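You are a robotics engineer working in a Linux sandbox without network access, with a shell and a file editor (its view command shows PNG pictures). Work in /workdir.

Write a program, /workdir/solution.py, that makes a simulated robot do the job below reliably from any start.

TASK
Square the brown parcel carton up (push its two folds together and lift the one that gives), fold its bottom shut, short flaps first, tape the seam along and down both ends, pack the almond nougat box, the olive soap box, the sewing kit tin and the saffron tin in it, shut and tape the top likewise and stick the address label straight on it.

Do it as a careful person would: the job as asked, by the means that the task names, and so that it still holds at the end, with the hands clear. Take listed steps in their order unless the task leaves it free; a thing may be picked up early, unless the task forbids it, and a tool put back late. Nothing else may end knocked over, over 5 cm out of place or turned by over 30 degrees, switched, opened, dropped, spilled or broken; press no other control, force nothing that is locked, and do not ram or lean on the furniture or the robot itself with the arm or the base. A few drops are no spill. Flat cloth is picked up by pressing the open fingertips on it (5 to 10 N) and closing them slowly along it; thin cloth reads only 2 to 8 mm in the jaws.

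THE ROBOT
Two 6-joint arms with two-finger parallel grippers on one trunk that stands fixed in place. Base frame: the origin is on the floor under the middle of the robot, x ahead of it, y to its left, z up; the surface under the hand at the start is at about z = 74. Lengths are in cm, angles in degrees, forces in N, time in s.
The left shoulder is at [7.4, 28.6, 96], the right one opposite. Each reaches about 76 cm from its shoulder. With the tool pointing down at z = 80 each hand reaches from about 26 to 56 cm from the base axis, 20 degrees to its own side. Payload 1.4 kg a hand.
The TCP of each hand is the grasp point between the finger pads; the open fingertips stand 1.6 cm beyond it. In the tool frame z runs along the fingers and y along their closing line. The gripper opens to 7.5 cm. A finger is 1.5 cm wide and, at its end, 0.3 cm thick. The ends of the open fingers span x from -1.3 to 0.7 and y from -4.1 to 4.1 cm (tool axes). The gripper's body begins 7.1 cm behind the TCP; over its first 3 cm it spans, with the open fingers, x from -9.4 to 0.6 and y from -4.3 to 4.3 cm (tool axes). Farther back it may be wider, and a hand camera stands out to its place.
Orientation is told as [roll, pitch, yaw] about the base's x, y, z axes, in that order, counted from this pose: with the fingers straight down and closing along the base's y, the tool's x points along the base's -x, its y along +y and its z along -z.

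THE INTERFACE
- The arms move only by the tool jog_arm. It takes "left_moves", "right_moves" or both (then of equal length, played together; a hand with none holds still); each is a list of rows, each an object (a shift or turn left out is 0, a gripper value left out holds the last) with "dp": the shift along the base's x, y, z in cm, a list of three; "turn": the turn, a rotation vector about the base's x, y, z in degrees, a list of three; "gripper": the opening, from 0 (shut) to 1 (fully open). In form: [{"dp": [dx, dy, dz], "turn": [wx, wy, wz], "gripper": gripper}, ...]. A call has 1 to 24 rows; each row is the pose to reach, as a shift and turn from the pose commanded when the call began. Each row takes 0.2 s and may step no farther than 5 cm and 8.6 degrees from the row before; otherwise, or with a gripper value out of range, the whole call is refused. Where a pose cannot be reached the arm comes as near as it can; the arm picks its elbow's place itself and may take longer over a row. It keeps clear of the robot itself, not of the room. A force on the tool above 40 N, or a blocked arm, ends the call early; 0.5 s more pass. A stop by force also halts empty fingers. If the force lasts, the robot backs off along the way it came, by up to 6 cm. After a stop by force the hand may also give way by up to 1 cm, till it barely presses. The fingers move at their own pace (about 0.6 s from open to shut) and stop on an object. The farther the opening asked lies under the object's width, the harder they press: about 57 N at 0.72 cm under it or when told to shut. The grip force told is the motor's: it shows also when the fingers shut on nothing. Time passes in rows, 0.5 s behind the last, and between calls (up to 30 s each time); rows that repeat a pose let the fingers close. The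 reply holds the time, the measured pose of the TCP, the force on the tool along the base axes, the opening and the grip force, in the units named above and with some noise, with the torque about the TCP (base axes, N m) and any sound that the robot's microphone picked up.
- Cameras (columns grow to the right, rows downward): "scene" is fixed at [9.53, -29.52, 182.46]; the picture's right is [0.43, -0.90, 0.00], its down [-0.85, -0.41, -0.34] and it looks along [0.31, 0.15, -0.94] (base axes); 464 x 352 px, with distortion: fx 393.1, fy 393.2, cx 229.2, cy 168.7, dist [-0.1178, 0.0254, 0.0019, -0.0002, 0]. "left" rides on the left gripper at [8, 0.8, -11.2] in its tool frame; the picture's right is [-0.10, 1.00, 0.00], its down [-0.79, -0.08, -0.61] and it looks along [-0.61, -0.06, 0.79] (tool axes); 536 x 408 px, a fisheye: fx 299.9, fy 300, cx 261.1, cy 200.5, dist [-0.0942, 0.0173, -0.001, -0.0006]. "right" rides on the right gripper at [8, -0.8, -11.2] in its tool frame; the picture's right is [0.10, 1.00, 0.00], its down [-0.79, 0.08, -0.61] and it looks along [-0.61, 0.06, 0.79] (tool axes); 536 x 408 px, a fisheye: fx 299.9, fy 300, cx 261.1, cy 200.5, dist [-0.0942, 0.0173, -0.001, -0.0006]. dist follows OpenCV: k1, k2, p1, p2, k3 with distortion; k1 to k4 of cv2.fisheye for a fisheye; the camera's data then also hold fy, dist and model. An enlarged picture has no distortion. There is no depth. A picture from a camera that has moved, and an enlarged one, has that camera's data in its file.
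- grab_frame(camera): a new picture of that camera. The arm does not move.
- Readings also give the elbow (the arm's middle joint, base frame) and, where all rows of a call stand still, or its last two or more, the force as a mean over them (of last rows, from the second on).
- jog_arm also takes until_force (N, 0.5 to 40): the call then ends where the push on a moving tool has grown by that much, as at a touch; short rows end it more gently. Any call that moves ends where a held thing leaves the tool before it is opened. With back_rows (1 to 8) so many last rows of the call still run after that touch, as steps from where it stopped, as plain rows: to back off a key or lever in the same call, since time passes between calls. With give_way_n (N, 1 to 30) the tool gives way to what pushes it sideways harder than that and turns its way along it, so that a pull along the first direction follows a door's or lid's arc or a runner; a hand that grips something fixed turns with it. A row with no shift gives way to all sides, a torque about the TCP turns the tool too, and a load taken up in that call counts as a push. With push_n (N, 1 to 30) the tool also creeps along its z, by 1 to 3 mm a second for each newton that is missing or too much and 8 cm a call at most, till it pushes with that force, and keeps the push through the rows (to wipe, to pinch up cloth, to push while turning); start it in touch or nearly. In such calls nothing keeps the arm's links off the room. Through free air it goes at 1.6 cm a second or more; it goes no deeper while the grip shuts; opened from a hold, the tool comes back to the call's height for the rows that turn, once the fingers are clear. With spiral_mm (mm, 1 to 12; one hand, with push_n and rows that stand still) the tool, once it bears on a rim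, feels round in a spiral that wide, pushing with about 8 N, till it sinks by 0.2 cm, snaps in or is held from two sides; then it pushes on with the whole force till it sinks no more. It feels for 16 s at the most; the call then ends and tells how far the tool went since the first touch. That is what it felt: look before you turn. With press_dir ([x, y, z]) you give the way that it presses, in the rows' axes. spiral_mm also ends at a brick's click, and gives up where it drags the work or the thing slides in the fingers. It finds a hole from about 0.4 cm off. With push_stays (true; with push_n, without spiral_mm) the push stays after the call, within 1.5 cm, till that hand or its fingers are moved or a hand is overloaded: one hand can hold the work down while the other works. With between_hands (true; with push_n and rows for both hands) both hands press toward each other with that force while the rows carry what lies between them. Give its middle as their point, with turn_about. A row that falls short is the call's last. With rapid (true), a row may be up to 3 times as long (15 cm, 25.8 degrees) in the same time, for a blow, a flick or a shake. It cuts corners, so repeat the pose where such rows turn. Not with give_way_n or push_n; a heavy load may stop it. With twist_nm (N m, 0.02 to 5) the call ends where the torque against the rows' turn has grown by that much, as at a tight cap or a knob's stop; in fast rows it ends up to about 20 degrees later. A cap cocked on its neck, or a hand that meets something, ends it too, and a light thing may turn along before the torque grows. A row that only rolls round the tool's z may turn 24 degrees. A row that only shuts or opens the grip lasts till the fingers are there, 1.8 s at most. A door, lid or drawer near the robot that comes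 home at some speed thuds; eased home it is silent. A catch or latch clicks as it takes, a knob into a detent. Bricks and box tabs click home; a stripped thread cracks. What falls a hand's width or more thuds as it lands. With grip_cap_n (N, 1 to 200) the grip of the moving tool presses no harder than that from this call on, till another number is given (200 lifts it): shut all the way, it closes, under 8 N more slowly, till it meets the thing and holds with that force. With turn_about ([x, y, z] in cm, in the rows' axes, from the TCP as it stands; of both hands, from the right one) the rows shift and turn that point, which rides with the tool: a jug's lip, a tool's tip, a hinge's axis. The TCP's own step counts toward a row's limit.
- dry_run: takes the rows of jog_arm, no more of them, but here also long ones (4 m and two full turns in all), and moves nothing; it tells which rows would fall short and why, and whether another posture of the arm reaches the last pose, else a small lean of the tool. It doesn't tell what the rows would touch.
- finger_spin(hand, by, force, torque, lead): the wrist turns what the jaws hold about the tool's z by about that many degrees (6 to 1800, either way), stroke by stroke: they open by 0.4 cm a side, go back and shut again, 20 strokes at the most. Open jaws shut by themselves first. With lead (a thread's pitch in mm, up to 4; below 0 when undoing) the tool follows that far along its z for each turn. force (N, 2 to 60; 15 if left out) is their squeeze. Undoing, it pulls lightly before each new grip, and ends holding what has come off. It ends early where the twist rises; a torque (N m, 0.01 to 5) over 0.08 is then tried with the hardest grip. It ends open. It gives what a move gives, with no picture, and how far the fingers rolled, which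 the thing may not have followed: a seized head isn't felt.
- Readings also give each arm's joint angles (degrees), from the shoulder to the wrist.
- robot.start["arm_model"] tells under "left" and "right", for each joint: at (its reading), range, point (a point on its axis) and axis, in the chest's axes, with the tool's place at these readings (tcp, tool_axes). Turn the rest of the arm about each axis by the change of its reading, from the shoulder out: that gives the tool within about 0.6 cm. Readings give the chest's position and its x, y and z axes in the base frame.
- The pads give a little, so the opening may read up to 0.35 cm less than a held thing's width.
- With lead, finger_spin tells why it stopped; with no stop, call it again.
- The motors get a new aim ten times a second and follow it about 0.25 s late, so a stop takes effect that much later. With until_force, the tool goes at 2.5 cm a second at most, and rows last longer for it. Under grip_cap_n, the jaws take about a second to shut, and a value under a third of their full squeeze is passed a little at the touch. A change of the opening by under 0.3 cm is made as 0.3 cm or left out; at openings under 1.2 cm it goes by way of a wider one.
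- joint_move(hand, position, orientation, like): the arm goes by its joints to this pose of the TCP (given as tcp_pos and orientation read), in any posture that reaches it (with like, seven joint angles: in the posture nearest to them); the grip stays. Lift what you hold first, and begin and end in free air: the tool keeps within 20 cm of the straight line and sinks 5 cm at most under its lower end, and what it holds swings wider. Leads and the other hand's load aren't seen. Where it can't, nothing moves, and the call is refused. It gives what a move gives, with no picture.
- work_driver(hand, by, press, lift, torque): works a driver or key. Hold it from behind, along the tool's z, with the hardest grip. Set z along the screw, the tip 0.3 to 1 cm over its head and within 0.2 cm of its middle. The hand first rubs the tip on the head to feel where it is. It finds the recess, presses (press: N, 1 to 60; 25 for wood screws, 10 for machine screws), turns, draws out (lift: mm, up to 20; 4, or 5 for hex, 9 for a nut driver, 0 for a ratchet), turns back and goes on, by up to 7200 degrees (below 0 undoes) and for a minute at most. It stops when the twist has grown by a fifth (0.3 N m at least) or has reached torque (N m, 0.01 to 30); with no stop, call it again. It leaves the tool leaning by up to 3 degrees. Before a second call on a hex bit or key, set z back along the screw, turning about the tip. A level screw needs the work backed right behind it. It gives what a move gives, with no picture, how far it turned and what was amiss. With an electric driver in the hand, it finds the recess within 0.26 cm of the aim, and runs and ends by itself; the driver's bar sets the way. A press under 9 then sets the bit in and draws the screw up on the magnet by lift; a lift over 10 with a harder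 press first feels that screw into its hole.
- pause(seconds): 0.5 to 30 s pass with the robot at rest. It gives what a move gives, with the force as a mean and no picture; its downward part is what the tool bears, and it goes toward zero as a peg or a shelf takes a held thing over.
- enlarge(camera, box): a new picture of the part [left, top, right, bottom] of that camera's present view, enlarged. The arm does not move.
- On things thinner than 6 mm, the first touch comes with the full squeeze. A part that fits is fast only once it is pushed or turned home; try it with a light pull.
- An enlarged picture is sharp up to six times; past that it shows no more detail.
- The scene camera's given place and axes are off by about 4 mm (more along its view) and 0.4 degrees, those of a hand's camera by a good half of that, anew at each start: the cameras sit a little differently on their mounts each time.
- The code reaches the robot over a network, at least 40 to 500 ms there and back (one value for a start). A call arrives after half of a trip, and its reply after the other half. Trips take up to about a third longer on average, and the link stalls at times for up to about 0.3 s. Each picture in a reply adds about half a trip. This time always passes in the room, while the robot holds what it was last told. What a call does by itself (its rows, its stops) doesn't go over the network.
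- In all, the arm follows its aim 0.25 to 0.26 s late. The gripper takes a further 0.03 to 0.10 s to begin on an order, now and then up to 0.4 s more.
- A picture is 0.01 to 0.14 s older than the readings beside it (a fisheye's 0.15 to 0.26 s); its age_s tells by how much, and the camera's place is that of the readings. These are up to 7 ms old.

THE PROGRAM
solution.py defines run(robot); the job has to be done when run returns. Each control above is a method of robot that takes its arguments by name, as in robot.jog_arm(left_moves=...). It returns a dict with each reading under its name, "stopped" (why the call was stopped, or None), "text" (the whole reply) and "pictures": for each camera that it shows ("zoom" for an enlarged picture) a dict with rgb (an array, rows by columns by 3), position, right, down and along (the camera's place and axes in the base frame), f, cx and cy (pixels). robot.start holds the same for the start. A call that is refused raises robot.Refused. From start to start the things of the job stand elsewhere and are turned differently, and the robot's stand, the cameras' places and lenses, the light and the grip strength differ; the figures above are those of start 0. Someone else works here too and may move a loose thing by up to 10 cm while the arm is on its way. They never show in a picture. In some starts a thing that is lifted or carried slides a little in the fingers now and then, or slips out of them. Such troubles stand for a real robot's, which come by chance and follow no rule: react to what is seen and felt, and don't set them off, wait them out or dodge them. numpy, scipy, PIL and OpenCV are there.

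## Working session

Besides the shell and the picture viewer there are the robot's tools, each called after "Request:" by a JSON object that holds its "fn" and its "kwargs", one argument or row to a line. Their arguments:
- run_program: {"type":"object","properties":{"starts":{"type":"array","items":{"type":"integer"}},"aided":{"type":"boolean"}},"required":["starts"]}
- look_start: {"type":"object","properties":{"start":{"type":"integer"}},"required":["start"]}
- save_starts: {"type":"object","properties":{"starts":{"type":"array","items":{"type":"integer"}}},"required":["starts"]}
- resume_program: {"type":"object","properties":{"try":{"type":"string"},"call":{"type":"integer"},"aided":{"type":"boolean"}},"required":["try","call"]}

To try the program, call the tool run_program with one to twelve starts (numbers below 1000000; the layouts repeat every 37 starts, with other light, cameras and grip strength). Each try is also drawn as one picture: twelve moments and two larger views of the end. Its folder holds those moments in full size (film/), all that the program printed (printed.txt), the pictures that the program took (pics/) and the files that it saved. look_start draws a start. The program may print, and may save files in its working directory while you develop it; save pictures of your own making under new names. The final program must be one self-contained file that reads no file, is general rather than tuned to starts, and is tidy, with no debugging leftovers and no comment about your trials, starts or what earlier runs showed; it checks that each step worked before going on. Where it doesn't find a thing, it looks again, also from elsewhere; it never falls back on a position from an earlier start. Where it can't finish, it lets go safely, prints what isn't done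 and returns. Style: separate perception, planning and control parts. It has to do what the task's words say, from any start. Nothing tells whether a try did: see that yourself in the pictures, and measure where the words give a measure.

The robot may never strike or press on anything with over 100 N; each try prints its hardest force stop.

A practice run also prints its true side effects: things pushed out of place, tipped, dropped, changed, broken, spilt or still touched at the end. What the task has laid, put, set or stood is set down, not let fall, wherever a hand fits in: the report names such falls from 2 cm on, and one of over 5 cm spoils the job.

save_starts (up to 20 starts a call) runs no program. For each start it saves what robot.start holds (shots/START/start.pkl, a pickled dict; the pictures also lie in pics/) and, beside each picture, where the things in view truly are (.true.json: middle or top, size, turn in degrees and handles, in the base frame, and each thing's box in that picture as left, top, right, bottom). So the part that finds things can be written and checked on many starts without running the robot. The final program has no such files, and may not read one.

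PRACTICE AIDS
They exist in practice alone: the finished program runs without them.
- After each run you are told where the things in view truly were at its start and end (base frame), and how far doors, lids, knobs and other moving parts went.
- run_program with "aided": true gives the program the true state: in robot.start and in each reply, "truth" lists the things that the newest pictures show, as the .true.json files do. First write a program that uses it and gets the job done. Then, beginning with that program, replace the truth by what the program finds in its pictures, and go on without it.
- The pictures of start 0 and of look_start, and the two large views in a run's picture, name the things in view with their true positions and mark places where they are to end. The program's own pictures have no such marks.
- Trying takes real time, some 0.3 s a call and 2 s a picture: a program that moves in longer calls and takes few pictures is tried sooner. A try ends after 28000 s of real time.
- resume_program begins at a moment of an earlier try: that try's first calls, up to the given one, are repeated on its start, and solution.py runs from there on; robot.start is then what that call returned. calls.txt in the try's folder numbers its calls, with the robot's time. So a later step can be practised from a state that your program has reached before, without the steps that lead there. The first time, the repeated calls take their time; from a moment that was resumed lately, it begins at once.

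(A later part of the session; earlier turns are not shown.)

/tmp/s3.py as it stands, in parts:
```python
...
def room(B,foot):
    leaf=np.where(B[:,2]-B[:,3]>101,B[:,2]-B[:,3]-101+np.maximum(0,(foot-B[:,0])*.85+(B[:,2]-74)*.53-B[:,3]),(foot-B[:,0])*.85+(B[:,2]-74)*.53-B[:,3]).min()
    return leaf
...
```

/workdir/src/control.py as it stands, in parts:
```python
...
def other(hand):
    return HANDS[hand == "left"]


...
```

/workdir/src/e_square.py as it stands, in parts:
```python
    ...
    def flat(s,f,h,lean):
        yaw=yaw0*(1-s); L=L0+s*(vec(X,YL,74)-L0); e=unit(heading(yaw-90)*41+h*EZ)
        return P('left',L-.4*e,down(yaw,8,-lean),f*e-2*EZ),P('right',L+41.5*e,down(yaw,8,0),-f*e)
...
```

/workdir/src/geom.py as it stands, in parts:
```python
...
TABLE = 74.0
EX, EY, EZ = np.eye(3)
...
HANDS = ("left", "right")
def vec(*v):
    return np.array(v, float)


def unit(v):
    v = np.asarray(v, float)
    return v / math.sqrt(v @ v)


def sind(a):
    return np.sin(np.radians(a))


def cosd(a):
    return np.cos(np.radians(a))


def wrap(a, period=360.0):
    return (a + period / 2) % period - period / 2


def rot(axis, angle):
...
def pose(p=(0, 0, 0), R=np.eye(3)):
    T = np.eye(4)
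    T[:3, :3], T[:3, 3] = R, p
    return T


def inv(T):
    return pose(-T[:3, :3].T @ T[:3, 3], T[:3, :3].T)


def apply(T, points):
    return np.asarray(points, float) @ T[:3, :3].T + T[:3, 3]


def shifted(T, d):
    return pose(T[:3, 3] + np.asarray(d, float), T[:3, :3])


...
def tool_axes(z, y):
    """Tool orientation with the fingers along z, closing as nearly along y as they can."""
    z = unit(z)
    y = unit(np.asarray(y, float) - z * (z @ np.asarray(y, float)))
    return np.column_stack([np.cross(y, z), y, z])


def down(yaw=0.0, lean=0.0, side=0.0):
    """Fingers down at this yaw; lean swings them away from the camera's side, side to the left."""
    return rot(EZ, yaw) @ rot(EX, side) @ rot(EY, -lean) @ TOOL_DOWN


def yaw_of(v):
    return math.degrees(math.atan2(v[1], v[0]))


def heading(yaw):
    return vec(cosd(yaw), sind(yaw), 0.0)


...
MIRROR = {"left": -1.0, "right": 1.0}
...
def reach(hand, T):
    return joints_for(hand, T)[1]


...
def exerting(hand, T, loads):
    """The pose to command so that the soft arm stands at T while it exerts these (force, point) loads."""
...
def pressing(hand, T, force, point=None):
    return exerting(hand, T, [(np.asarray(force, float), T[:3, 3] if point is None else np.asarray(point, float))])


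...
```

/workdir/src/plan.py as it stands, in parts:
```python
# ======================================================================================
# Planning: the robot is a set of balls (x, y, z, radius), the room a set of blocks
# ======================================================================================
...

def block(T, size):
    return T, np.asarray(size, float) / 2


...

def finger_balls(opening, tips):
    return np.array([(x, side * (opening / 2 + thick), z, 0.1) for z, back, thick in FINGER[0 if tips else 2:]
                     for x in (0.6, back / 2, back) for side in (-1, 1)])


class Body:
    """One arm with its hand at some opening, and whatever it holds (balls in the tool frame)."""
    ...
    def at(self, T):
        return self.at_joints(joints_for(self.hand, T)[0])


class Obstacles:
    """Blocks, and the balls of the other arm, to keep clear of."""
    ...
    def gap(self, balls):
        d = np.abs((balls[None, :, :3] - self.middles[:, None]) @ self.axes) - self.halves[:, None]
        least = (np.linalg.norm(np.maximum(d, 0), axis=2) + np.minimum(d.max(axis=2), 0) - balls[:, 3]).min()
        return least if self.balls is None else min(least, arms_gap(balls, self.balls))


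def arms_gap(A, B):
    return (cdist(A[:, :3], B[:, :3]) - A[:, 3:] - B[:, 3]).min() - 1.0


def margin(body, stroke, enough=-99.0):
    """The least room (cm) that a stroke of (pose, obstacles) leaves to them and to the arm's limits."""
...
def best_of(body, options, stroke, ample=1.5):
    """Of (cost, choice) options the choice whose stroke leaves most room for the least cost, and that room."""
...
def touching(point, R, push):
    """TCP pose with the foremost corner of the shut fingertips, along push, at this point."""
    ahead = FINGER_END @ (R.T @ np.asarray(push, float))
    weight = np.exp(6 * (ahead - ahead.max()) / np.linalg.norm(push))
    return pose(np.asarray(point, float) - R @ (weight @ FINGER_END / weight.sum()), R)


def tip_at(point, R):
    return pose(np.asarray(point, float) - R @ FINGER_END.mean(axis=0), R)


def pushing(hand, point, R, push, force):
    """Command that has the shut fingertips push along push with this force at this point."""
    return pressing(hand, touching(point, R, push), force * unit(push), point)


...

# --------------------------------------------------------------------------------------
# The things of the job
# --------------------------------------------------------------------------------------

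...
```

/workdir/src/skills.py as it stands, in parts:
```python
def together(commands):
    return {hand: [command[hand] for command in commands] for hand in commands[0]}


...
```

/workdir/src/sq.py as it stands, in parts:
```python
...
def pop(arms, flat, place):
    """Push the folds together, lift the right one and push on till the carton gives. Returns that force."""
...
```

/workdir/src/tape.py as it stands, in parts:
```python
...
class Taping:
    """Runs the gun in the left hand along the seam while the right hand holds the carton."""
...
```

```bash
mkdir -p /workdir/prog && cd /workdir/prog && cp ../src/geom.py a_geom.py && cat > b_things.py <<'E'


# ======================================================================================
# The things of the job. A block is a (frame, half sizes) pair, a ball (x, y, z, radius)
# ======================================================================================

def block(T, size):
    return T, np.asarray(size, float) / 2


def span(low, high):
    return block(pose((vec(*low) + vec(*high)) / 2), vec(*high) - vec(*low))


def placed(T, balls):
    return np.column_stack([apply(T, balls[:, :3]), balls[:, 3]])


def level(x, y, z, yaw):
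    return pose((x, y, z), rot(EZ, yaw))


LONG, SHORT, WALL, FLAP, CARD, FLAT = 24.35, 17.35, 10.1, 8.5, 0.35, 41.2
TOP, END = WALL / 2 + CARD, (LONG + CARD) / 2
SIDES = {"left": (EY, LONG), "right": (-EY, LONG), "far": (EX, SHORT), "near": (-EX, SHORT)}


class Carton:
    """The squared carton. Its frame lies amid the walls, y along the long ones, z along the tube.

    place is (x, y, yaw, tilt): at tilt 0 it lies with its +z end to the robot, at 90 it stands.
    upper and lower hold how far the flaps at its +z and -z ends are folded in (90: shut)."""

    def __init__(self, place, upper=0.0, lower=0.0):
        self.place, self.lower = vec(*place), lower
        self.upper = dict(upper) if isinstance(upper, dict) else dict.fromkeys(SIDES, upper)
        x, y, self.yaw, tilt = self.place
        height = (SHORT + CARD) / 2 * cosd(tilt) + (TOP if lower else WALL / 2 + FLAP) * sind(tilt)
        self.T = pose((x, y, TABLE + height), rot(EZ, self.yaw) @ rot(EY, tilt - 90))

    def moved(self, place):
        return Carton(place, self.upper, self.lower)

    def folded(self, **angles):
        return Carton(self.place, {**self.upper, **angles}, self.lower)

    def shut(self):
        return Carton(self.place, 90, self.lower)

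    def outward(self, side):
        return self.T[:3, :3] @ SIDES[side][0]

    def flap_frame(self, side, angle, end=1):
        """Frame on a flap's crease: z along the flap, x out of its outer face."""
        out, across = SIDES[side]
        x, z = out * cosd(angle) + end * EZ * sind(angle), end * EZ * cosd(angle) - out * sind(angle)
        lift = CARD * (side in ("near", "far"))
        return self.T @ pose(out * across / 2 + end * EZ * (WALL / 2 + lift), np.column_stack([x, np.cross(z, x), z]))

    def blocks(self, without=()):
        found = []
        for side, (out, across) in SIDES.items():
            width = LONG + SHORT - across
            found.append(block(pose(apply(self.T, out * across / 2), self.flap_frame(side, 0)[:3, :3]), (CARD, width, WALL)))
            flaps = [self.flap_frame(side, self.lower, -1)] + [self.flap_frame(side, self.upper[side])] * (side not in without)
            found += [block(frame @ pose((0, 0, FLAP / 2)), (CARD, width, FLAP)) for frame in flaps]
        return found


# The tape gun's frame has x from the handle to the roller and z along the roller.
ROLLER, ROLLER_RADIUS, ROLL, HANDLE = vec(14.1, -5.1, 0), 1.25, vec(3.7, 0.9, 0), vec(-9.0, -1.7, 0)
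GUN_WEIGHT, GUN_MIDDLE, GUN_HEIGHT, HANDLE_WIDTH = 4.0, vec(2, 0, 0), 5.8, 2.2
GUN_BODY = np.array([(x, -1.7, 0, 1.6) for x in (-14, -11, -8, -5)] + [(9.5, -4, 0, 2.9)]
                    + [(3.7 + 3.4 * cosd(a), 0.9 + 3.4 * sind(a), z, 2.0) for a in range(0, 360, 45) for z in (-0.9, 0.9)])


def gun_blocks(gun):
    return [block(gun @ pose(middle), size) for middle, size in
            ((HANDLE, (13, 3, 3)), (ROLL, (11, 11, GUN_HEIGHT)), ((12, -3.5, 0), (7, 6, GUN_HEIGHT)))]


# A good's frame lies in its middle, y along its length.
NOUGAT, SOAP, SEWING, SAFFRON = "almond nougat box", "olive soap box", "sewing kit tin", "saffron tin"
GOODS = {NOUGAT: (5.0, 12.5, 2.6), SOAP: (5.4, 8.5, 3.4), SEWING: (5.6, 9.2, 2.4), SAFFRON: (4.6, 6.6, 2.4)}

# The label's frame lies in its middle, x along its length away from the end that overhangs the feeder.
LABEL, FEEDER_HEIGHT = vec(11.4, 7.6), 7.5


def feeder_blocks(label):
    return [block(label @ pose((2.7, 0, -FEEDER_HEIGHT / 2 - 0.1)), (11.8, 12, FEEDER_HEIGHT))]


def leaflet_blocks(foot, end):
    """The leaflets that lean back behind the work, from the left end of their foot on to the right."""
    return [block(pose((foot, end - 50, TABLE), rot(EY, 32)) @ pose((5, 0, 15.5)), (10, 100, 31.5))]


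class Room:
    """What is known to stand around: lists of blocks by name, the poses of loose things, and the carton."""

    def __init__(self):
        self.things = {"table": [span((17, -120, 60), (120, 80, TABLE))],
                       "trunk": [span((-20, -52, 60), (17, 52, 86)), span((-20, -5, 60), (-1, 5, 170))],
                       "wall": [span((-40, 42, 60), (120, 90, 170))]}
        self.poses, self.carton, self.near_edge = {}, None, 17.0

    def put(self, name, T):
        self.poses[name] = T
        self.things[name] = ([block(T, GOODS[name])] if name in GOODS else gun_blocks(T) if name == "gun" else
                             feeder_blocks(T) if name == "label" else [block(T, (WALL + 2 * FLAP, FLAT, 2))])

    def take(self, name):
        self.things.pop(name, None)
        return self.poses[name]

    def blocks(self, without=()):
        found = [b for name, blocks in self.things.items() if name not in without for b in blocks]
        if self.carton is not None and "carton" not in without:
            found += self.carton.blocks(without)
        return found
E
python3 - <<'E'
s=open('/workdir/src/plan.py').read()
a=s.index('# ====='); b=s.index('def block(T, size)'); c=s.index('def finger_balls'); d=s.index('\n# --------------------------------------------------------------------------------------\n# The things')
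body=s[:b]+s[c:d]
body=body.replace('# Planning: the robot is a set of balls (x, y, z, radius), the room a set of blocks','# Planning: the robot is a set of balls, the room a set of blocks')
open('/workdir/prog/d_plan.py','w').write(body.rstrip()+'\n')
E
cat > d_strokes.py <<'E'


def around(room, carton, without=(), balls=None):
    """Obstacles with the carton at another place or folded otherwise."""
    return Obstacles(room.blocks(("carton", *without)) + carton.blocks(without), balls)


def tool_options(yaw=0.0, lean=10.0, side=0.0):
    """Tool orientations as (cost, rotation); the nearer to the one named, the cheaper."""
    return [(abs(dy) / 120 + abs(dl) / 80 + abs(ds) / 80, down(yaw + dy, lean + dl, side + ds))
            for dy in (0, -15, 15, -30, 30, -50, 50, -75, 75) for dl in (0, -15, 15, 30, 45)
            for ds in (0, -10, 10, -25, 25, -45, 45) if abs(side + ds) <= 65 and lean + dl <= 80]


CAMERA_PLACE = vec(8, 0, -11.2)


def viewing(target, distance, bearing, pitch):
    """TCP pose whose camera sees the target, past the fingertips, from this distance, bearing and pitch."""
    along = heading(bearing) * cosd(pitch) - EZ * sind(pitch)
    R = down(bearing, 72 - pitch)
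    return pose(np.asarray(target, float) - distance * along - R @ CAMERA_PLACE, R)


# --------------------------------------------------------------------------------------
# Squaring the flat carton up
# --------------------------------------------------------------------------------------

def opened(left, angle):
    """The right fold of a carton that lies with its left fold here and is opened by this angle."""
    return left + vec(0, -24 - 17 * cosd(angle), 17 * sind(angle) + 0.5)


def reaching(hand, point, yaw=0.0, side=0.0, least=6.0):
    """Fingers as nearly down as the arm allows with its fingertips at this point."""
    leans = np.arange(least, 60, 2.0)
    spares = [min(reach(hand, tip_at(point, down(yaw, lean, side))), 9.0) for lean in leans]
    return down(yaw, leans[np.argmax(spares)], side)


def squeezing(left, right, force, yaw=0.0, leans=(0, 0), down_forces=(2, 0)):
    """Commands that push the folds at these points together."""
    way, commands = unit(right - left), {}
    for hand, fold, lean, bearing in zip(HANDS, (left, right), leans, down_forces):
        point = fold + 0.4 * MIRROR[hand] * way
        T = tip_at(point, reaching(hand, point, yaw, MIRROR[hand] * lean))
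        commands[hand] = pressing(hand, T, -MIRROR[hand] * force * way - bearing * EZ, point)
    return commands


def beside_folds(flat, offset, z):
    """Poses with the fingertips just outside the flat carton's folds, off their middles by offset."""
    left = apply(flat, (offset, FLAT / 2 + 1.3, z))
    return squeezing(left, left - (FLAT + 2.6) * flat[:3, 1], 0, yaw_of(flat[:3, 0]), down_forces=(0, 0))


def plan_fold_hold(room, flat):
    """How far off the middle of the folds the fingers find most room."""
    obstacles = Obstacles(room.blocks(("table", "flat")))
    return max((0, -1.5, 1.5, -3, 3), key=lambda offset: -abs(offset) / 6 + min(1.0, *(
        margin(Body(hand), [(T, obstacles)]) for hand, T in beside_folds(flat, offset, 0).items())))


def unfolding(left, angle, force):
    """Commands that follow the carton as it opens; the right hand ends by pressing its corner over."""
    right = opened(left, angle)
    way = unit(right - left)
    behind = left + 0.4 * EY + np.interp(angle, (35, 50), (0, 1.3)) * EZ
    R = reaching("right", right, 0, np.interp(angle, (28, 50, 100, 150), (-8, 3, -35, -35)), 8 + min(angle, 100) / 10)
    return {"left": pressing("left", tip_at(behind, reaching("left", behind, 0, -np.interp(angle, (40, 100), (29, 48)))),
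                             force * way - np.interp(angle, (30, 40), (1.5, 0)) * EZ, behind),
            "right": pressing("right", pose(right - R @ vec(-0.3, 0.6, 0), R),
                              -force * way - np.interp(angle, (80, 100), (0, 3)) * EZ, right)}


def squaring_places(room):
    """Where the left fold lies while the carton is popped open, and while it is pressed over."""
    obstacles = Obstacles(room.blocks(("table", "flat")))

    def rating(x, y, outline):
        section = np.vstack([np.linspace(a, b, 6) for a, b in zip(outline, outline[1:])])
        balls = np.array([(x + dx, y + dy, TABLE + z, 0) for dy, z in section for dx in np.linspace(-13.5, 13.5, 7)])
        return min(obstacles.gap(balls), 2.5) - max(room.near_edge + 6 - x, 0)

    xs, ys = np.arange(34.0, 50), np.arange(-12.0, 24)
    over, popping = [(12, 12), (0, 0), (-24, 0), (-34, 12)], [(9, 5), (4, 0), (0, 0), (-24, 0), (-42, 6)]
    x, end = max(itertools.product(xs, ys), key=lambda p: rating(*p, over) - abs(p[0] - 41) / 8 - abs(p[1] - 10) / 15)
    start = max(ys[ys < end + 9], key=lambda y: rating(x, y, popping) - abs(y - 18) / 15)
    return vec(x, start, TABLE), vec(x, end, TABLE)


# --------------------------------------------------------------------------------------
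# Moving the carton
# --------------------------------------------------------------------------------------

def glide(carton, place, count):
    """The carton on its way to another place, always just on the table."""
    return [carton.moved(between) for between in np.linspace(carton.place, place, count)]


def flap_hold(carton, slant, along, flip, tip=0.0, off=0.0):
    """TCP pose at the far upper flap; the hand may slant along the flap and tip outward from it."""
    R = rot(EY, tip) @ tool_axes(-cosd(slant) * EZ - sind(slant) * EY, flip * EX)
    return carton.flap_frame("far", 0) @ pose((0, along, FLAP - 2.3 - max(tip, 0) / 30 + off), R)


def plan_carry(room, cartons):
    """The hand that holds the far flap, and its poses before, at and after these placings of the carton."""
    obstacles = [around(room, carton) for carton in cartons]
    tilts = [carton.place[3] for carton in cartons]

    def poses(grip, first, last):
        tips = [max(first + tilts[0] - tilt, 0) + last * max(tilt / 30 - 2, 0) for tilt in tilts]
        return ([flap_hold(cartons[0], *grip, tips[0], 5.0)] + [flap_hold(c, *grip, tip) for c, tip in zip(cartons, tips)]
                + [flap_hold(cartons[-1], *grip, last, 6.0)])

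    options = [(abs(slant) / 150 + abs(along) / 12 + first / 150 - last / 40, ((slant, along, flip), first, last))
               for slant in range(-60, 61, 10) for along in (0, 3, -3) for flip in (1, -1)
               for first in ((12, 24, 36) if tilts[0] < 45 else (0,)) for last in (0, -12)]
    choice, _ = best_of(Body("right", 6.0), options,
                        lambda choice: list(zip(poses(*choice), [obstacles[0], *obstacles, obstacles[-1]])), 1.4)
    return poses(*choice)


def end_hold(hand, R, middle, yaw, force, out=0.0):
    """Command that sets the shut fingertips on an end wall. The hand turns half as far as the carton."""
    inward = MIRROR[hand] * heading(yaw + 90)
    point = middle - inward * (LONG / 2 + 0.1 + out)
    return pressing(hand, touching(point, rot(EZ, yaw / 2) @ R, inward), force * inward + 0.04 * force * EZ, point)


def plan_end_holds(room, stations):
    """A function for both hands' commands that hold the carton by its ends at these (middle, carton) stations."""
    obstacles = [around(room, carton) for _, carton in stations]
    axes = {hand: best_of(Body(hand, tips=False), tool_options(0, 10, MIRROR[hand] * 55), lambda R: [
        (end_hold(hand, R, middle, carton.yaw, 0, out), each)
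        for (middle, carton), each in zip(stations, obstacles) for out in (0, 3)], 1.2)[0] for hand in HANDS}
    return lambda *station: {hand: end_hold(hand, axes[hand], *station) for hand in HANDS}


def outline(carton):
    """Balls along the edges of the carton's walls and flaps."""
    return np.vstack([placed(T, np.array([(0, a * half[1], b * half[2], 0) for a in np.linspace(-1, 1, 7) for b in (-1, 1)]))
                      for T, half in carton.blocks()])


def free_place(room, carton, room_wanted):
    """The place near this carton's that leaves it this much room on the table."""
    obstacles, balls = Obstacles(room.blocks(("table", "carton"))), outline(carton)

    def rating(shift):
        overhang = max(room.near_edge + 9 - carton.place[0] - shift[0], 0)
        return min(obstacles.gap(balls + vec(*shift, 0, 0)), room_wanted) - overhang - np.hypot(*shift) / 5

    return carton.place + vec(*max(itertools.product(range(-6, 7), repeat=2), key=rating), 0, 0)


# --------------------------------------------------------------------------------------
# Folding flaps
# --------------------------------------------------------------------------------------

def crease_force(side, angle, rest=-5.0):
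    """The force near a flap's tip that bends it to this angle, if left alone it stands at rest."""
    torque = np.interp(angle, (12, 90), (2.1, 2.45)) * (LONG + SHORT - SIDES[side][1])
    return torque * np.clip((angle - rest) / (17 if rest < 10 else 28), 0, 1) / np.interp(angle, (50, 100), (7.2, 6.3))


def pointing(carton, side, turn, skew, lean):
    """Tool orientation at a flap: turned about the fingers, skewed along the crease and leaning inward."""
    inward = -carton.outward(side)
    return rot(np.cross(inward, EZ), lean) @ rot(inward, skew) @ down(yaw_of(inward) + turn)


def creasing(carton, hand, side, style, angle, force=0.0, low=False):
    """Command to press on a flap at this angle, near its tip or low. The style is an early and a late pointing."""
    early, late = np.reshape(style, (2, 3))
    turn, skew, lean = early + np.interp(angle, (15, 85), (0, 1)) * (late - early)
    lean -= np.interp(angle, (90, 150), (0, max(lean - 12, 0)))
    frame = carton.flap_frame(side, angle)
    point = apply(frame, (CARD / 2, 0, 4.0 if low else np.interp(angle, (50, 100), (7.2, 6.3))))
    T = touching(point, pointing(carton, side, turn, skew, lean), -frame[:3, 0])
    return pressing(hand, T, -force * frame[:3, 0] + 0.3 * (0 < angle < 80) * frame[:3, 2], point)


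def plan_creasing(room, sides, first, last):
    """A style for each hand with which the two fold their flaps from one angle to the other."""
    carton = room.carton
    stations = [(first, False), (max(first, 5), first < 0), (15, False)] + [(a, False) for a in np.linspace(50, last, 4)]
    blocks = [room.blocks(sides.values() if angle > 0 else ()) for angle, _ in stations]

    def cost(hand, style):
        flank = apply(inv(carton.flap_frame(sides[hand], 5)) @ creasing(carton, hand, sides[hand], 2 * style, 5, 0, True),
                      finger_balls(0, False)[:, :3])
        rubs = np.maximum(0.3 - flank[flank[:, 2] < FLAP + 1, 0], 0).max(initial=0)
        return abs(style[0]) / 200 + abs(style[1]) / 90 + (45 - style[2]) / 120 + 2 * rubs

    styles = list(itertools.product(range(-100, 101, 20), (0, -12, 12, -25, 25, -40, 40), (45, 35, 22)))
    options, plans = {hand: [(cost(hand, style), style) for style in styles] for hand in HANDS}, []
    for order in (HANDS, HANDS[::-1]):
        chosen, least, balls = {}, 99.0, [None] * len(stations)
        for hand in order:
            def poses(style, share):
                return [creasing(carton, hand, sides[hand], style, angle, share * crease_force(sides[hand], angle), low)
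                        for angle, low in stations]

            body, obstacles = Body(hand, tips=False), [Obstacles(*pair) for pair in zip(blocks, balls)]
            early = best_of(body, options[hand], lambda style: list(zip(poses(2 * style, 0.25), obstacles))[:3])[0]
            lates = [(abs(turn) / 250 + abs(turn - early[0]) / 300 + abs(skew) / 90 + (35 - lean) / 150, early + (turn, skew, lean))
                     for turn in range(early[0] - 60, early[0] + 61, 20) for skew in (0, -12, 12, -25, 25) for lean in (35, 15, 0)]
            chosen[hand], spare = best_of(body, lates, lambda style: list(zip(poses(style, 0.25), obstacles))[3:])
            least, balls = min(least, spare), [body.at(T) for T in poses(chosen[hand], 1)]
        plans.append((least, chosen))
    return max(plans, key=lambda plan: plan[0])[1]


def twisting(carton, side, grip, angle, torque=0.0, off=0.0):
    """Command for the right hand to pinch a long flap from the carton's right end and turn it in."""
    slant, along, lever = grip
    frame = carton.flap_frame(side, angle)
    out, up, on = frame[:3, 0], frame[:3, 2], carton.T[:3, 1]
    R = tool_axes(sind(slant) * on - cosd(slant) * up, out if side == "near" else -out)
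    T = pose(frame[:3, 3] + along * on + lever * up, R) @ pose((0, 0, -off))
    return exerting("right", T, [(torque * out, frame[:3, 3]), (-torque * out, frame[:3, 3] + up)])


def plan_twisting(room, side, last, balls):
    """The grip on a long flap that keeps the right hand clear of the room and of the left arm."""
    obstacles = Obstacles(room.blocks((side,)), balls)
    options = [(abs(slant - 60) / 100 + abs(along + 7) / 10 + (6 - lever) / 6, (slant, along, lever))
               for slant in range(40, 91, 10) for along in (-6, -8, -10) for lever in (6, 5, 4)]
    return best_of(Body("right", 2.0), options, lambda grip: [
        (twisting(room.carton, side, grip, angle, off=off), obstacles)
        for angle, off in ((0, 6), (0, 0), (30, 0), (last, 0), (0.6 * last, 6))], 2.0)[0]


def holding(carton, style, force=0.0):
    """Command for the left hand to keep the left short flap under the long ones."""
    frame = carton.flap_frame("left", 100)
    return pushing("left", apply(frame, (CARD / 2, 0, style[3])), pointing(carton, "left", *style[:3]), -frame[:3, 0], force)


def plan_holding(room, last):
    """The style of that hold which leaves most room to the long flaps as they are turned in."""
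    stages = [around(room, room.carton.folded(near=angle, far=angle), ("left", "right")) for angle in (0, 30, last)]
    options = [(abs(turn) / 200 + abs(skew) / 100 + abs(lean - 35) / 100 + (6 - lever) / 8, (turn, skew, lean, lever))
               for turn in range(-60, 61, 15) for skew in (0, -10, 10) for lean in (10, 20, 35, 45, 55) for lever in (6, 4.5)]
    return best_of(Body("left", tips=False), options, lambda style: [(holding(room.carton, style), each) for each in stages])[0]


# --------------------------------------------------------------------------------------
# Taping. The tape runs along the carton's -y: up the first wall, over the top, down the last wall
# --------------------------------------------------------------------------------------

UPRIGHT_GRIP = pose((-10.8, -1.7, -1.2), rot(EY, -9))

# Stations of the roller: (along, drop below the top, face, the gun's tilt, force, distance off the surface)
FIRST_WALL, ON_TOP, LAST_WALL = -90, 0, 90
BEFORE_FIRST, BEFORE_LAST = (-END, 5.5, FIRST_WALL, -43, 0, 2.5), (END, 3.2, LAST_WALL, 47, 0, 2)
UP_FIRST_WALL = [(-END, 5.5, FIRST_WALL, -43, 5), (-END, 0.5, FIRST_WALL, -43, 5)]
ONTO_TOP = [(-END, -1, FIRST_WALL, -42, 4), (-END, -2.5, FIRST_WALL, -38, 1), (-11.3, 0, ON_TOP, -34, 0, 1), (-11.3, 0, ON_TOP, -32, 6)]
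FIRST_HALF = [(-3, 0, ON_TOP, -22, 6)]
SECOND_HALF = [(3, 0, ON_TOP, 5, 6), (9, 0, ON_TOP, 36, 6), (END - 0.6, 0, ON_TOP, 45, 5)]
OFF_TOP = [(END, 0, ON_TOP, 47, 0, 0.5), (END, -1.5, LAST_WALL, 47, 0, 2)]
DOWN_LAST_WALL = [(END, 3.2, LAST_WALL, 47, 5), (END, 0.9, LAST_WALL, 47, 5), (END, 5.5, LAST_WALL, 47, 5)]
CUT = [(END, 5, LAST_WALL, 26, 4), (END, 4, LAST_WALL, 28, 0, 2.5), (END, -9, LAST_WALL, 15, 0, 2.5)]
FIRST_LEG = [BEFORE_FIRST, UP_FIRST_WALL[0], ONTO_TOP[0], ONTO_TOP[-1], *FIRST_HALF]
LAST_LEG = [*FIRST_HALF, *SECOND_HALF, OFF_TOP[-1], BEFORE_LAST, DOWN_LAST_WALL[-1], CUT[-1]]


def seam_station(carton, along, drop, face, tilt, force=0.0, off=0.0):
    """Gun pose with the roller on the seam's line, and the force with which it presses there."""
    ahead = -carton.T[:3, 1]
    normal = cosd(face) * EZ + sind(face) * ahead
    centre = apply(carton.T, (0, -along, TOP - drop)) + (ROLLER_RADIUS + off) * normal
    x, y = -cosd(tilt) * EZ - sind(tilt) * ahead, -cosd(tilt) * ahead + sind(tilt) * EZ
    return pose(centre, np.column_stack([x, y, np.cross(x, y)])) @ pose(-ROLLER), -force * normal


def rolling(carton, grip, *station):
    """Command for the left hand, which holds the gun with this grip, to press the roller on at a station."""
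    gun, push = seam_station(carton, *station)
    return exerting("left", gun @ grip, [(GUN_WEIGHT * EZ, apply(gun, GUN_MIDDLE)), (push, apply(gun, ROLLER))])


def seam_hold(carton, along, style, force=0.0, off=0.0):
    """Command for the open right hand to press both long flaps down."""
    turn, lean = style
    R = rot(carton.T[:3, 0], lean) @ down(carton.yaw + 90 + turn)
    return pushing("right", apply(carton.T, (0, -along, TOP + off)), R, -EZ, force)


def edge_hold(carton, along, R, force=0.0, off=0.0):
    """Command for the shut right hand to hold the carton down beside the tape."""
    return pushing("right", apply(carton.T, (SHORT / 2 - 2, -along, TOP + off)), R, -EZ, force)


def gun_arm(grip):
    return Body("left", HANDLE_WIDTH, placed(inv(grip), GUN_BODY), tips=False)


def gun_sweep(carton, grip, stations):
    """Balls of the left arm and the gun at these stations, and of the arm as it is commanded there."""
    gun, bare = gun_arm(grip), Body("left", HANDLE_WIDTH, tips=False)
    return np.vstack([gun.at(seam_station(carton, *station)[0] @ grip) for station in stations]
                     + [bare.at(rolling(carton, grip, *station)) for station in stations])


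def plan_taping(room, carton, grip):
    """How the right hand holds the shut carton for the first and for the last leg of the tape."""
    first, last = (Obstacles(room.blocks(("carton",)), gun_sweep(carton, grip, leg)) for leg in (FIRST_LEG, LAST_LEG))
    options = [(abs(along - 3) / 8 + abs(lean - 30) / 80 + abs(turn) / 400, (along, (turn, lean)))
               for along in (1, 3, 5, 7) for lean in (0, 15, 30, 45) for turn in (0, 180)]
    seam = best_of(Body("right", 7.5), options, lambda hold: [
        (seam_hold(carton, *hold, force, off), first) for force, off in ((0, 8), (0, 0), (12, 0))])[0]
    options = [(cost + abs(along) / 12, (along, R)) for along in (0, -4, 4, 7) for cost, R in tool_options(20, 20, 45)]
    edge = best_of(Body("right"), options, lambda hold: [
        (edge_hold(carton, *hold, force, off), last) for force, off in ((0, 3), (0, 0), (12, 0))])[0]
    return seam, edge


def work_spot(room, lower):
    """Where the carton, with its lower flaps as given, has most room to be folded and taped."""
    gripping = block(room.poses["gun"] @ pose(HANDLE + 14 * EZ), (20, 11, 20))
    standing = Obstacles(room.blocks(("table", "carton")) + [gripping])
    taping, arm = Obstacles(room.blocks(("carton", "gun"))), gun_arm(UPRIGHT_GRIP)
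    edges = outline(Carton((0, 0, 0, 90), 60, lower))
    ends = (BEFORE_FIRST, UP_FIRST_WALL[0], ONTO_TOP[0], OFF_TOP[-1], BEFORE_LAST, DOWN_LAST_WALL[-1], CUT[-1])
    holds = ((0, down(30, 20, 65)), (7, down(30, 40, 30)))

    def spares(place):
        yield standing.gap(placed(level(*place[:2], 0, place[2]), edges)) - 0.5
        carton = Carton(place, 90, lower)
        for station in ends:
            yield margin(arm, [(seam_station(carton, *station)[0] @ UPRIGHT_GRIP, taping)]) - 0.5
            yield reach("left", rolling(carton, UPRIGHT_GRIP, *station)) / 3
        sweep = gun_sweep(carton, UPRIGHT_GRIP, ends[3:6])
        yield 1 + max(arms_gap(sweep, Body("right").at(edge_hold(carton, *hold, 12))) for hold in holds)

    def cost(place):
        x, y, yaw, _ = place
        overhang = max(room.near_edge + 13 - x, 0)
        return overhang / 3 + abs(x - 42) / 8 + max(x - 44, 0) / 8 + abs(y - 2) / 20 + abs(yaw + 46) / 40

    score, best = -99.0, None
    for place in sorted(itertools.product(range(37, 50), range(-10, 13), range(-61, -30, 3), [90]), key=cost):
        rating = 1.5 - cost(place)
        if rating <= score:
            break
        for spare in spares(place):
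            rating = min(rating, spare - cost(place))
            if rating <= score:
                break
        if rating > score:
            score, best = rating, vec(*place)
    return best


# --------------------------------------------------------------------------------------
# Packing: two stacks, which leave the right short flap room to be folded well over
# --------------------------------------------------------------------------------------

# Where the hand lets go in the carton (across, along, above the floor, lean), and how far off its middle it may hold the good
SLOTS = {NOUGAT: (-4.0, 1.7, 0, 16), SOAP: (3.8, 1.7, 0, 16), SEWING: (-3.8, 1.9, 2.6, 15), SAFFRON: (3.7, 1.7, 3.4, 15)}
HOLDS = {NOUGAT: (0, -1, -2, -3), SOAP: (0, 1, -1, -2), SEWING: (0, -1, -2), SAFFRON: (0, -1)}


def good_grip(good, size, along, lean, turn=0.0, tilt=0.0):
    """TCP pose at a good, off its middle by along; the hand may be turned against it and tilted sideways."""
    frame = good @ pose((0, 0, 2.0 - size[2] / 2), rot(EZ, 180 * (abs(turn) > 90))) @ pose((0, along, 0))
    return frame @ pose(R=rot(EZ, wrap(turn, 180)) @ rot(EY, tilt) @ down(90, lean))


def stowing(carton, across, along, height, lean):
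    """TCP poses above, on the way to and at a slot. The hand enters amid the flaps, tilted away from the wall."""
    amid = 0.17 * lean - 0.9
    return [carton.T @ pose((x, y, z + 3.35 - WALL / 2), rot(EY, -14 * np.sign(across)) @ down(90, tipped))
            for x, y, z, tipped in ((0.4 * across, 2, 20.5, 28), (0.4 * across, amid, 12, lean),
                                    (0.7 * across, amid, 6 + height / 2, lean), (across, along, 3.5 + height * 0.7, lean),
                                    (across, along, height, lean))]


def plan_fetching(room, name):
    """Poses above and at a good with a grip that suits its slot."""
    size, good, obstacles = GOODS[name], room.poses[name], Obstacles(room.blocks((name, "table")))
    options = [(rank / 8 + abs(more) / 40 + abs(tilt) / 25 + abs(wrap(turn, 180)) / 40, (along, SLOTS[name][3] + more, turn, tilt))
               for rank, along in enumerate(HOLDS[name]) for more in (0, 10, -10, -18, 20, 30)
               for turn in (0, 180, 25, -25, 155, -155) for tilt in (0, -12, 12)]

    def fetching(choice):
        return [shifted(good_grip(good, size, *choice), up * EZ) for up in (6.5, 0)]

    return fetching(best_of(Body("right", 7.5), options, lambda choice: [(T, obstacles) for T in fetching(choice)], 1.0)[0])


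# --------------------------------------------------------------------------------------
# Labelling
# --------------------------------------------------------------------------------------

def label_grip(label, turn, flip, pitch, twist=0.0):
    """TCP pose with the jaws above and below the label's free end, from its right side by turn."""
    R = rot(EY, pitch) @ rot(EX, -twist) @ tool_axes(heading(turn), flip * EZ)
    return label @ tip_at((1.5 - LABEL[0] / 2, -1.5 * sind(turn), 0), R)


def label_place(carton, side):
    """Where the label is to lie: on a long flap, along the seam."""
    return carton.T @ pose((side * (SHORT - LABEL[1] - 1.6) / 2, 0, TOP + CARD), rot(EZ, -90))


def laying(place, turn, flip, pitch, twist, height):
    """TCP pose with the label's far end at its place and the pinched end this high."""
    length = LABEL[0] - 1.5
    ahead = length - math.sqrt(length ** 2 - min(height, 7) ** 2)
    return label_grip(place @ pose((ahead, 0, height)), turn, flip, pitch, twist)


def plan_labelling(room):
    """A grip (turn, flip) on the label, the hand's tilt at the feeder, and the flap and the tilt for laying it."""
    label, body, obstacles, plans = room.poses["label"], Body("left", 4.5), Obstacles(room.blocks()), []
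    for grip in itertools.product((0, 20, 35, 50, 65), (1, -1)):
        options = [(pitch / 45 + abs(twist) / 30, (pitch, twist)) for pitch in (0, 10, 20, 30, 40) for twist in (0, 10, 20)]
        tilt, first = best_of(body, options, lambda tilt: [
            (shifted(label_grip(label, *grip, *tilt), 0.5 * EZ - back * label[:3, 0]), obstacles) for back in (2, 4)], 1.0)
        options = [(abs(pitch - 30) / 60 + abs(twist) / 20 + side / 10, (side, pitch, twist))
                   for side in (-1, 1) for pitch in (20, 30, 40, 50) for twist in (0, 10)]
        lay, last = best_of(Body("left", 1.0, tips=False), options, lambda lay: [
            (laying(label_place(room.carton, lay[0]), *grip, *lay[1:], height), obstacles) for height in (9, 1.2)], 0.8)
        plans.append((min(first, 1.0) + 3 * min(last, 0.2) - tilt[0] / 45 - tilt[1] / 30 - grip[0] / 200, grip, tilt, lay))
    return max(plans)[1:]


def smoothing(place, R, x, y, force=0.0, off=0.0):
    """Command for the shut right hand to press on the label at this point of it."""
    return pushing("right", apply(place, (x, y, off)), R, -EZ, force)


def plan_smoothing(room, place, balls):
    """The right hand's orientation for pressing the label on while the left hand still holds its end."""
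    beside, alone = Obstacles(room.blocks(), balls), Obstacles(room.blocks())
    return best_of(Body("right", tips=False), tool_options(20, 15, 25), lambda R: [
        (smoothing(place, R, 9, 0, 0, 6), beside), (smoothing(place, R, 3.5, 0), beside),
        (smoothing(place, R, -4.5, 3), alone), (smoothing(place, R, -4.5, -3), alone)], 1.0)[0]
E
```

```text
(no output)
```

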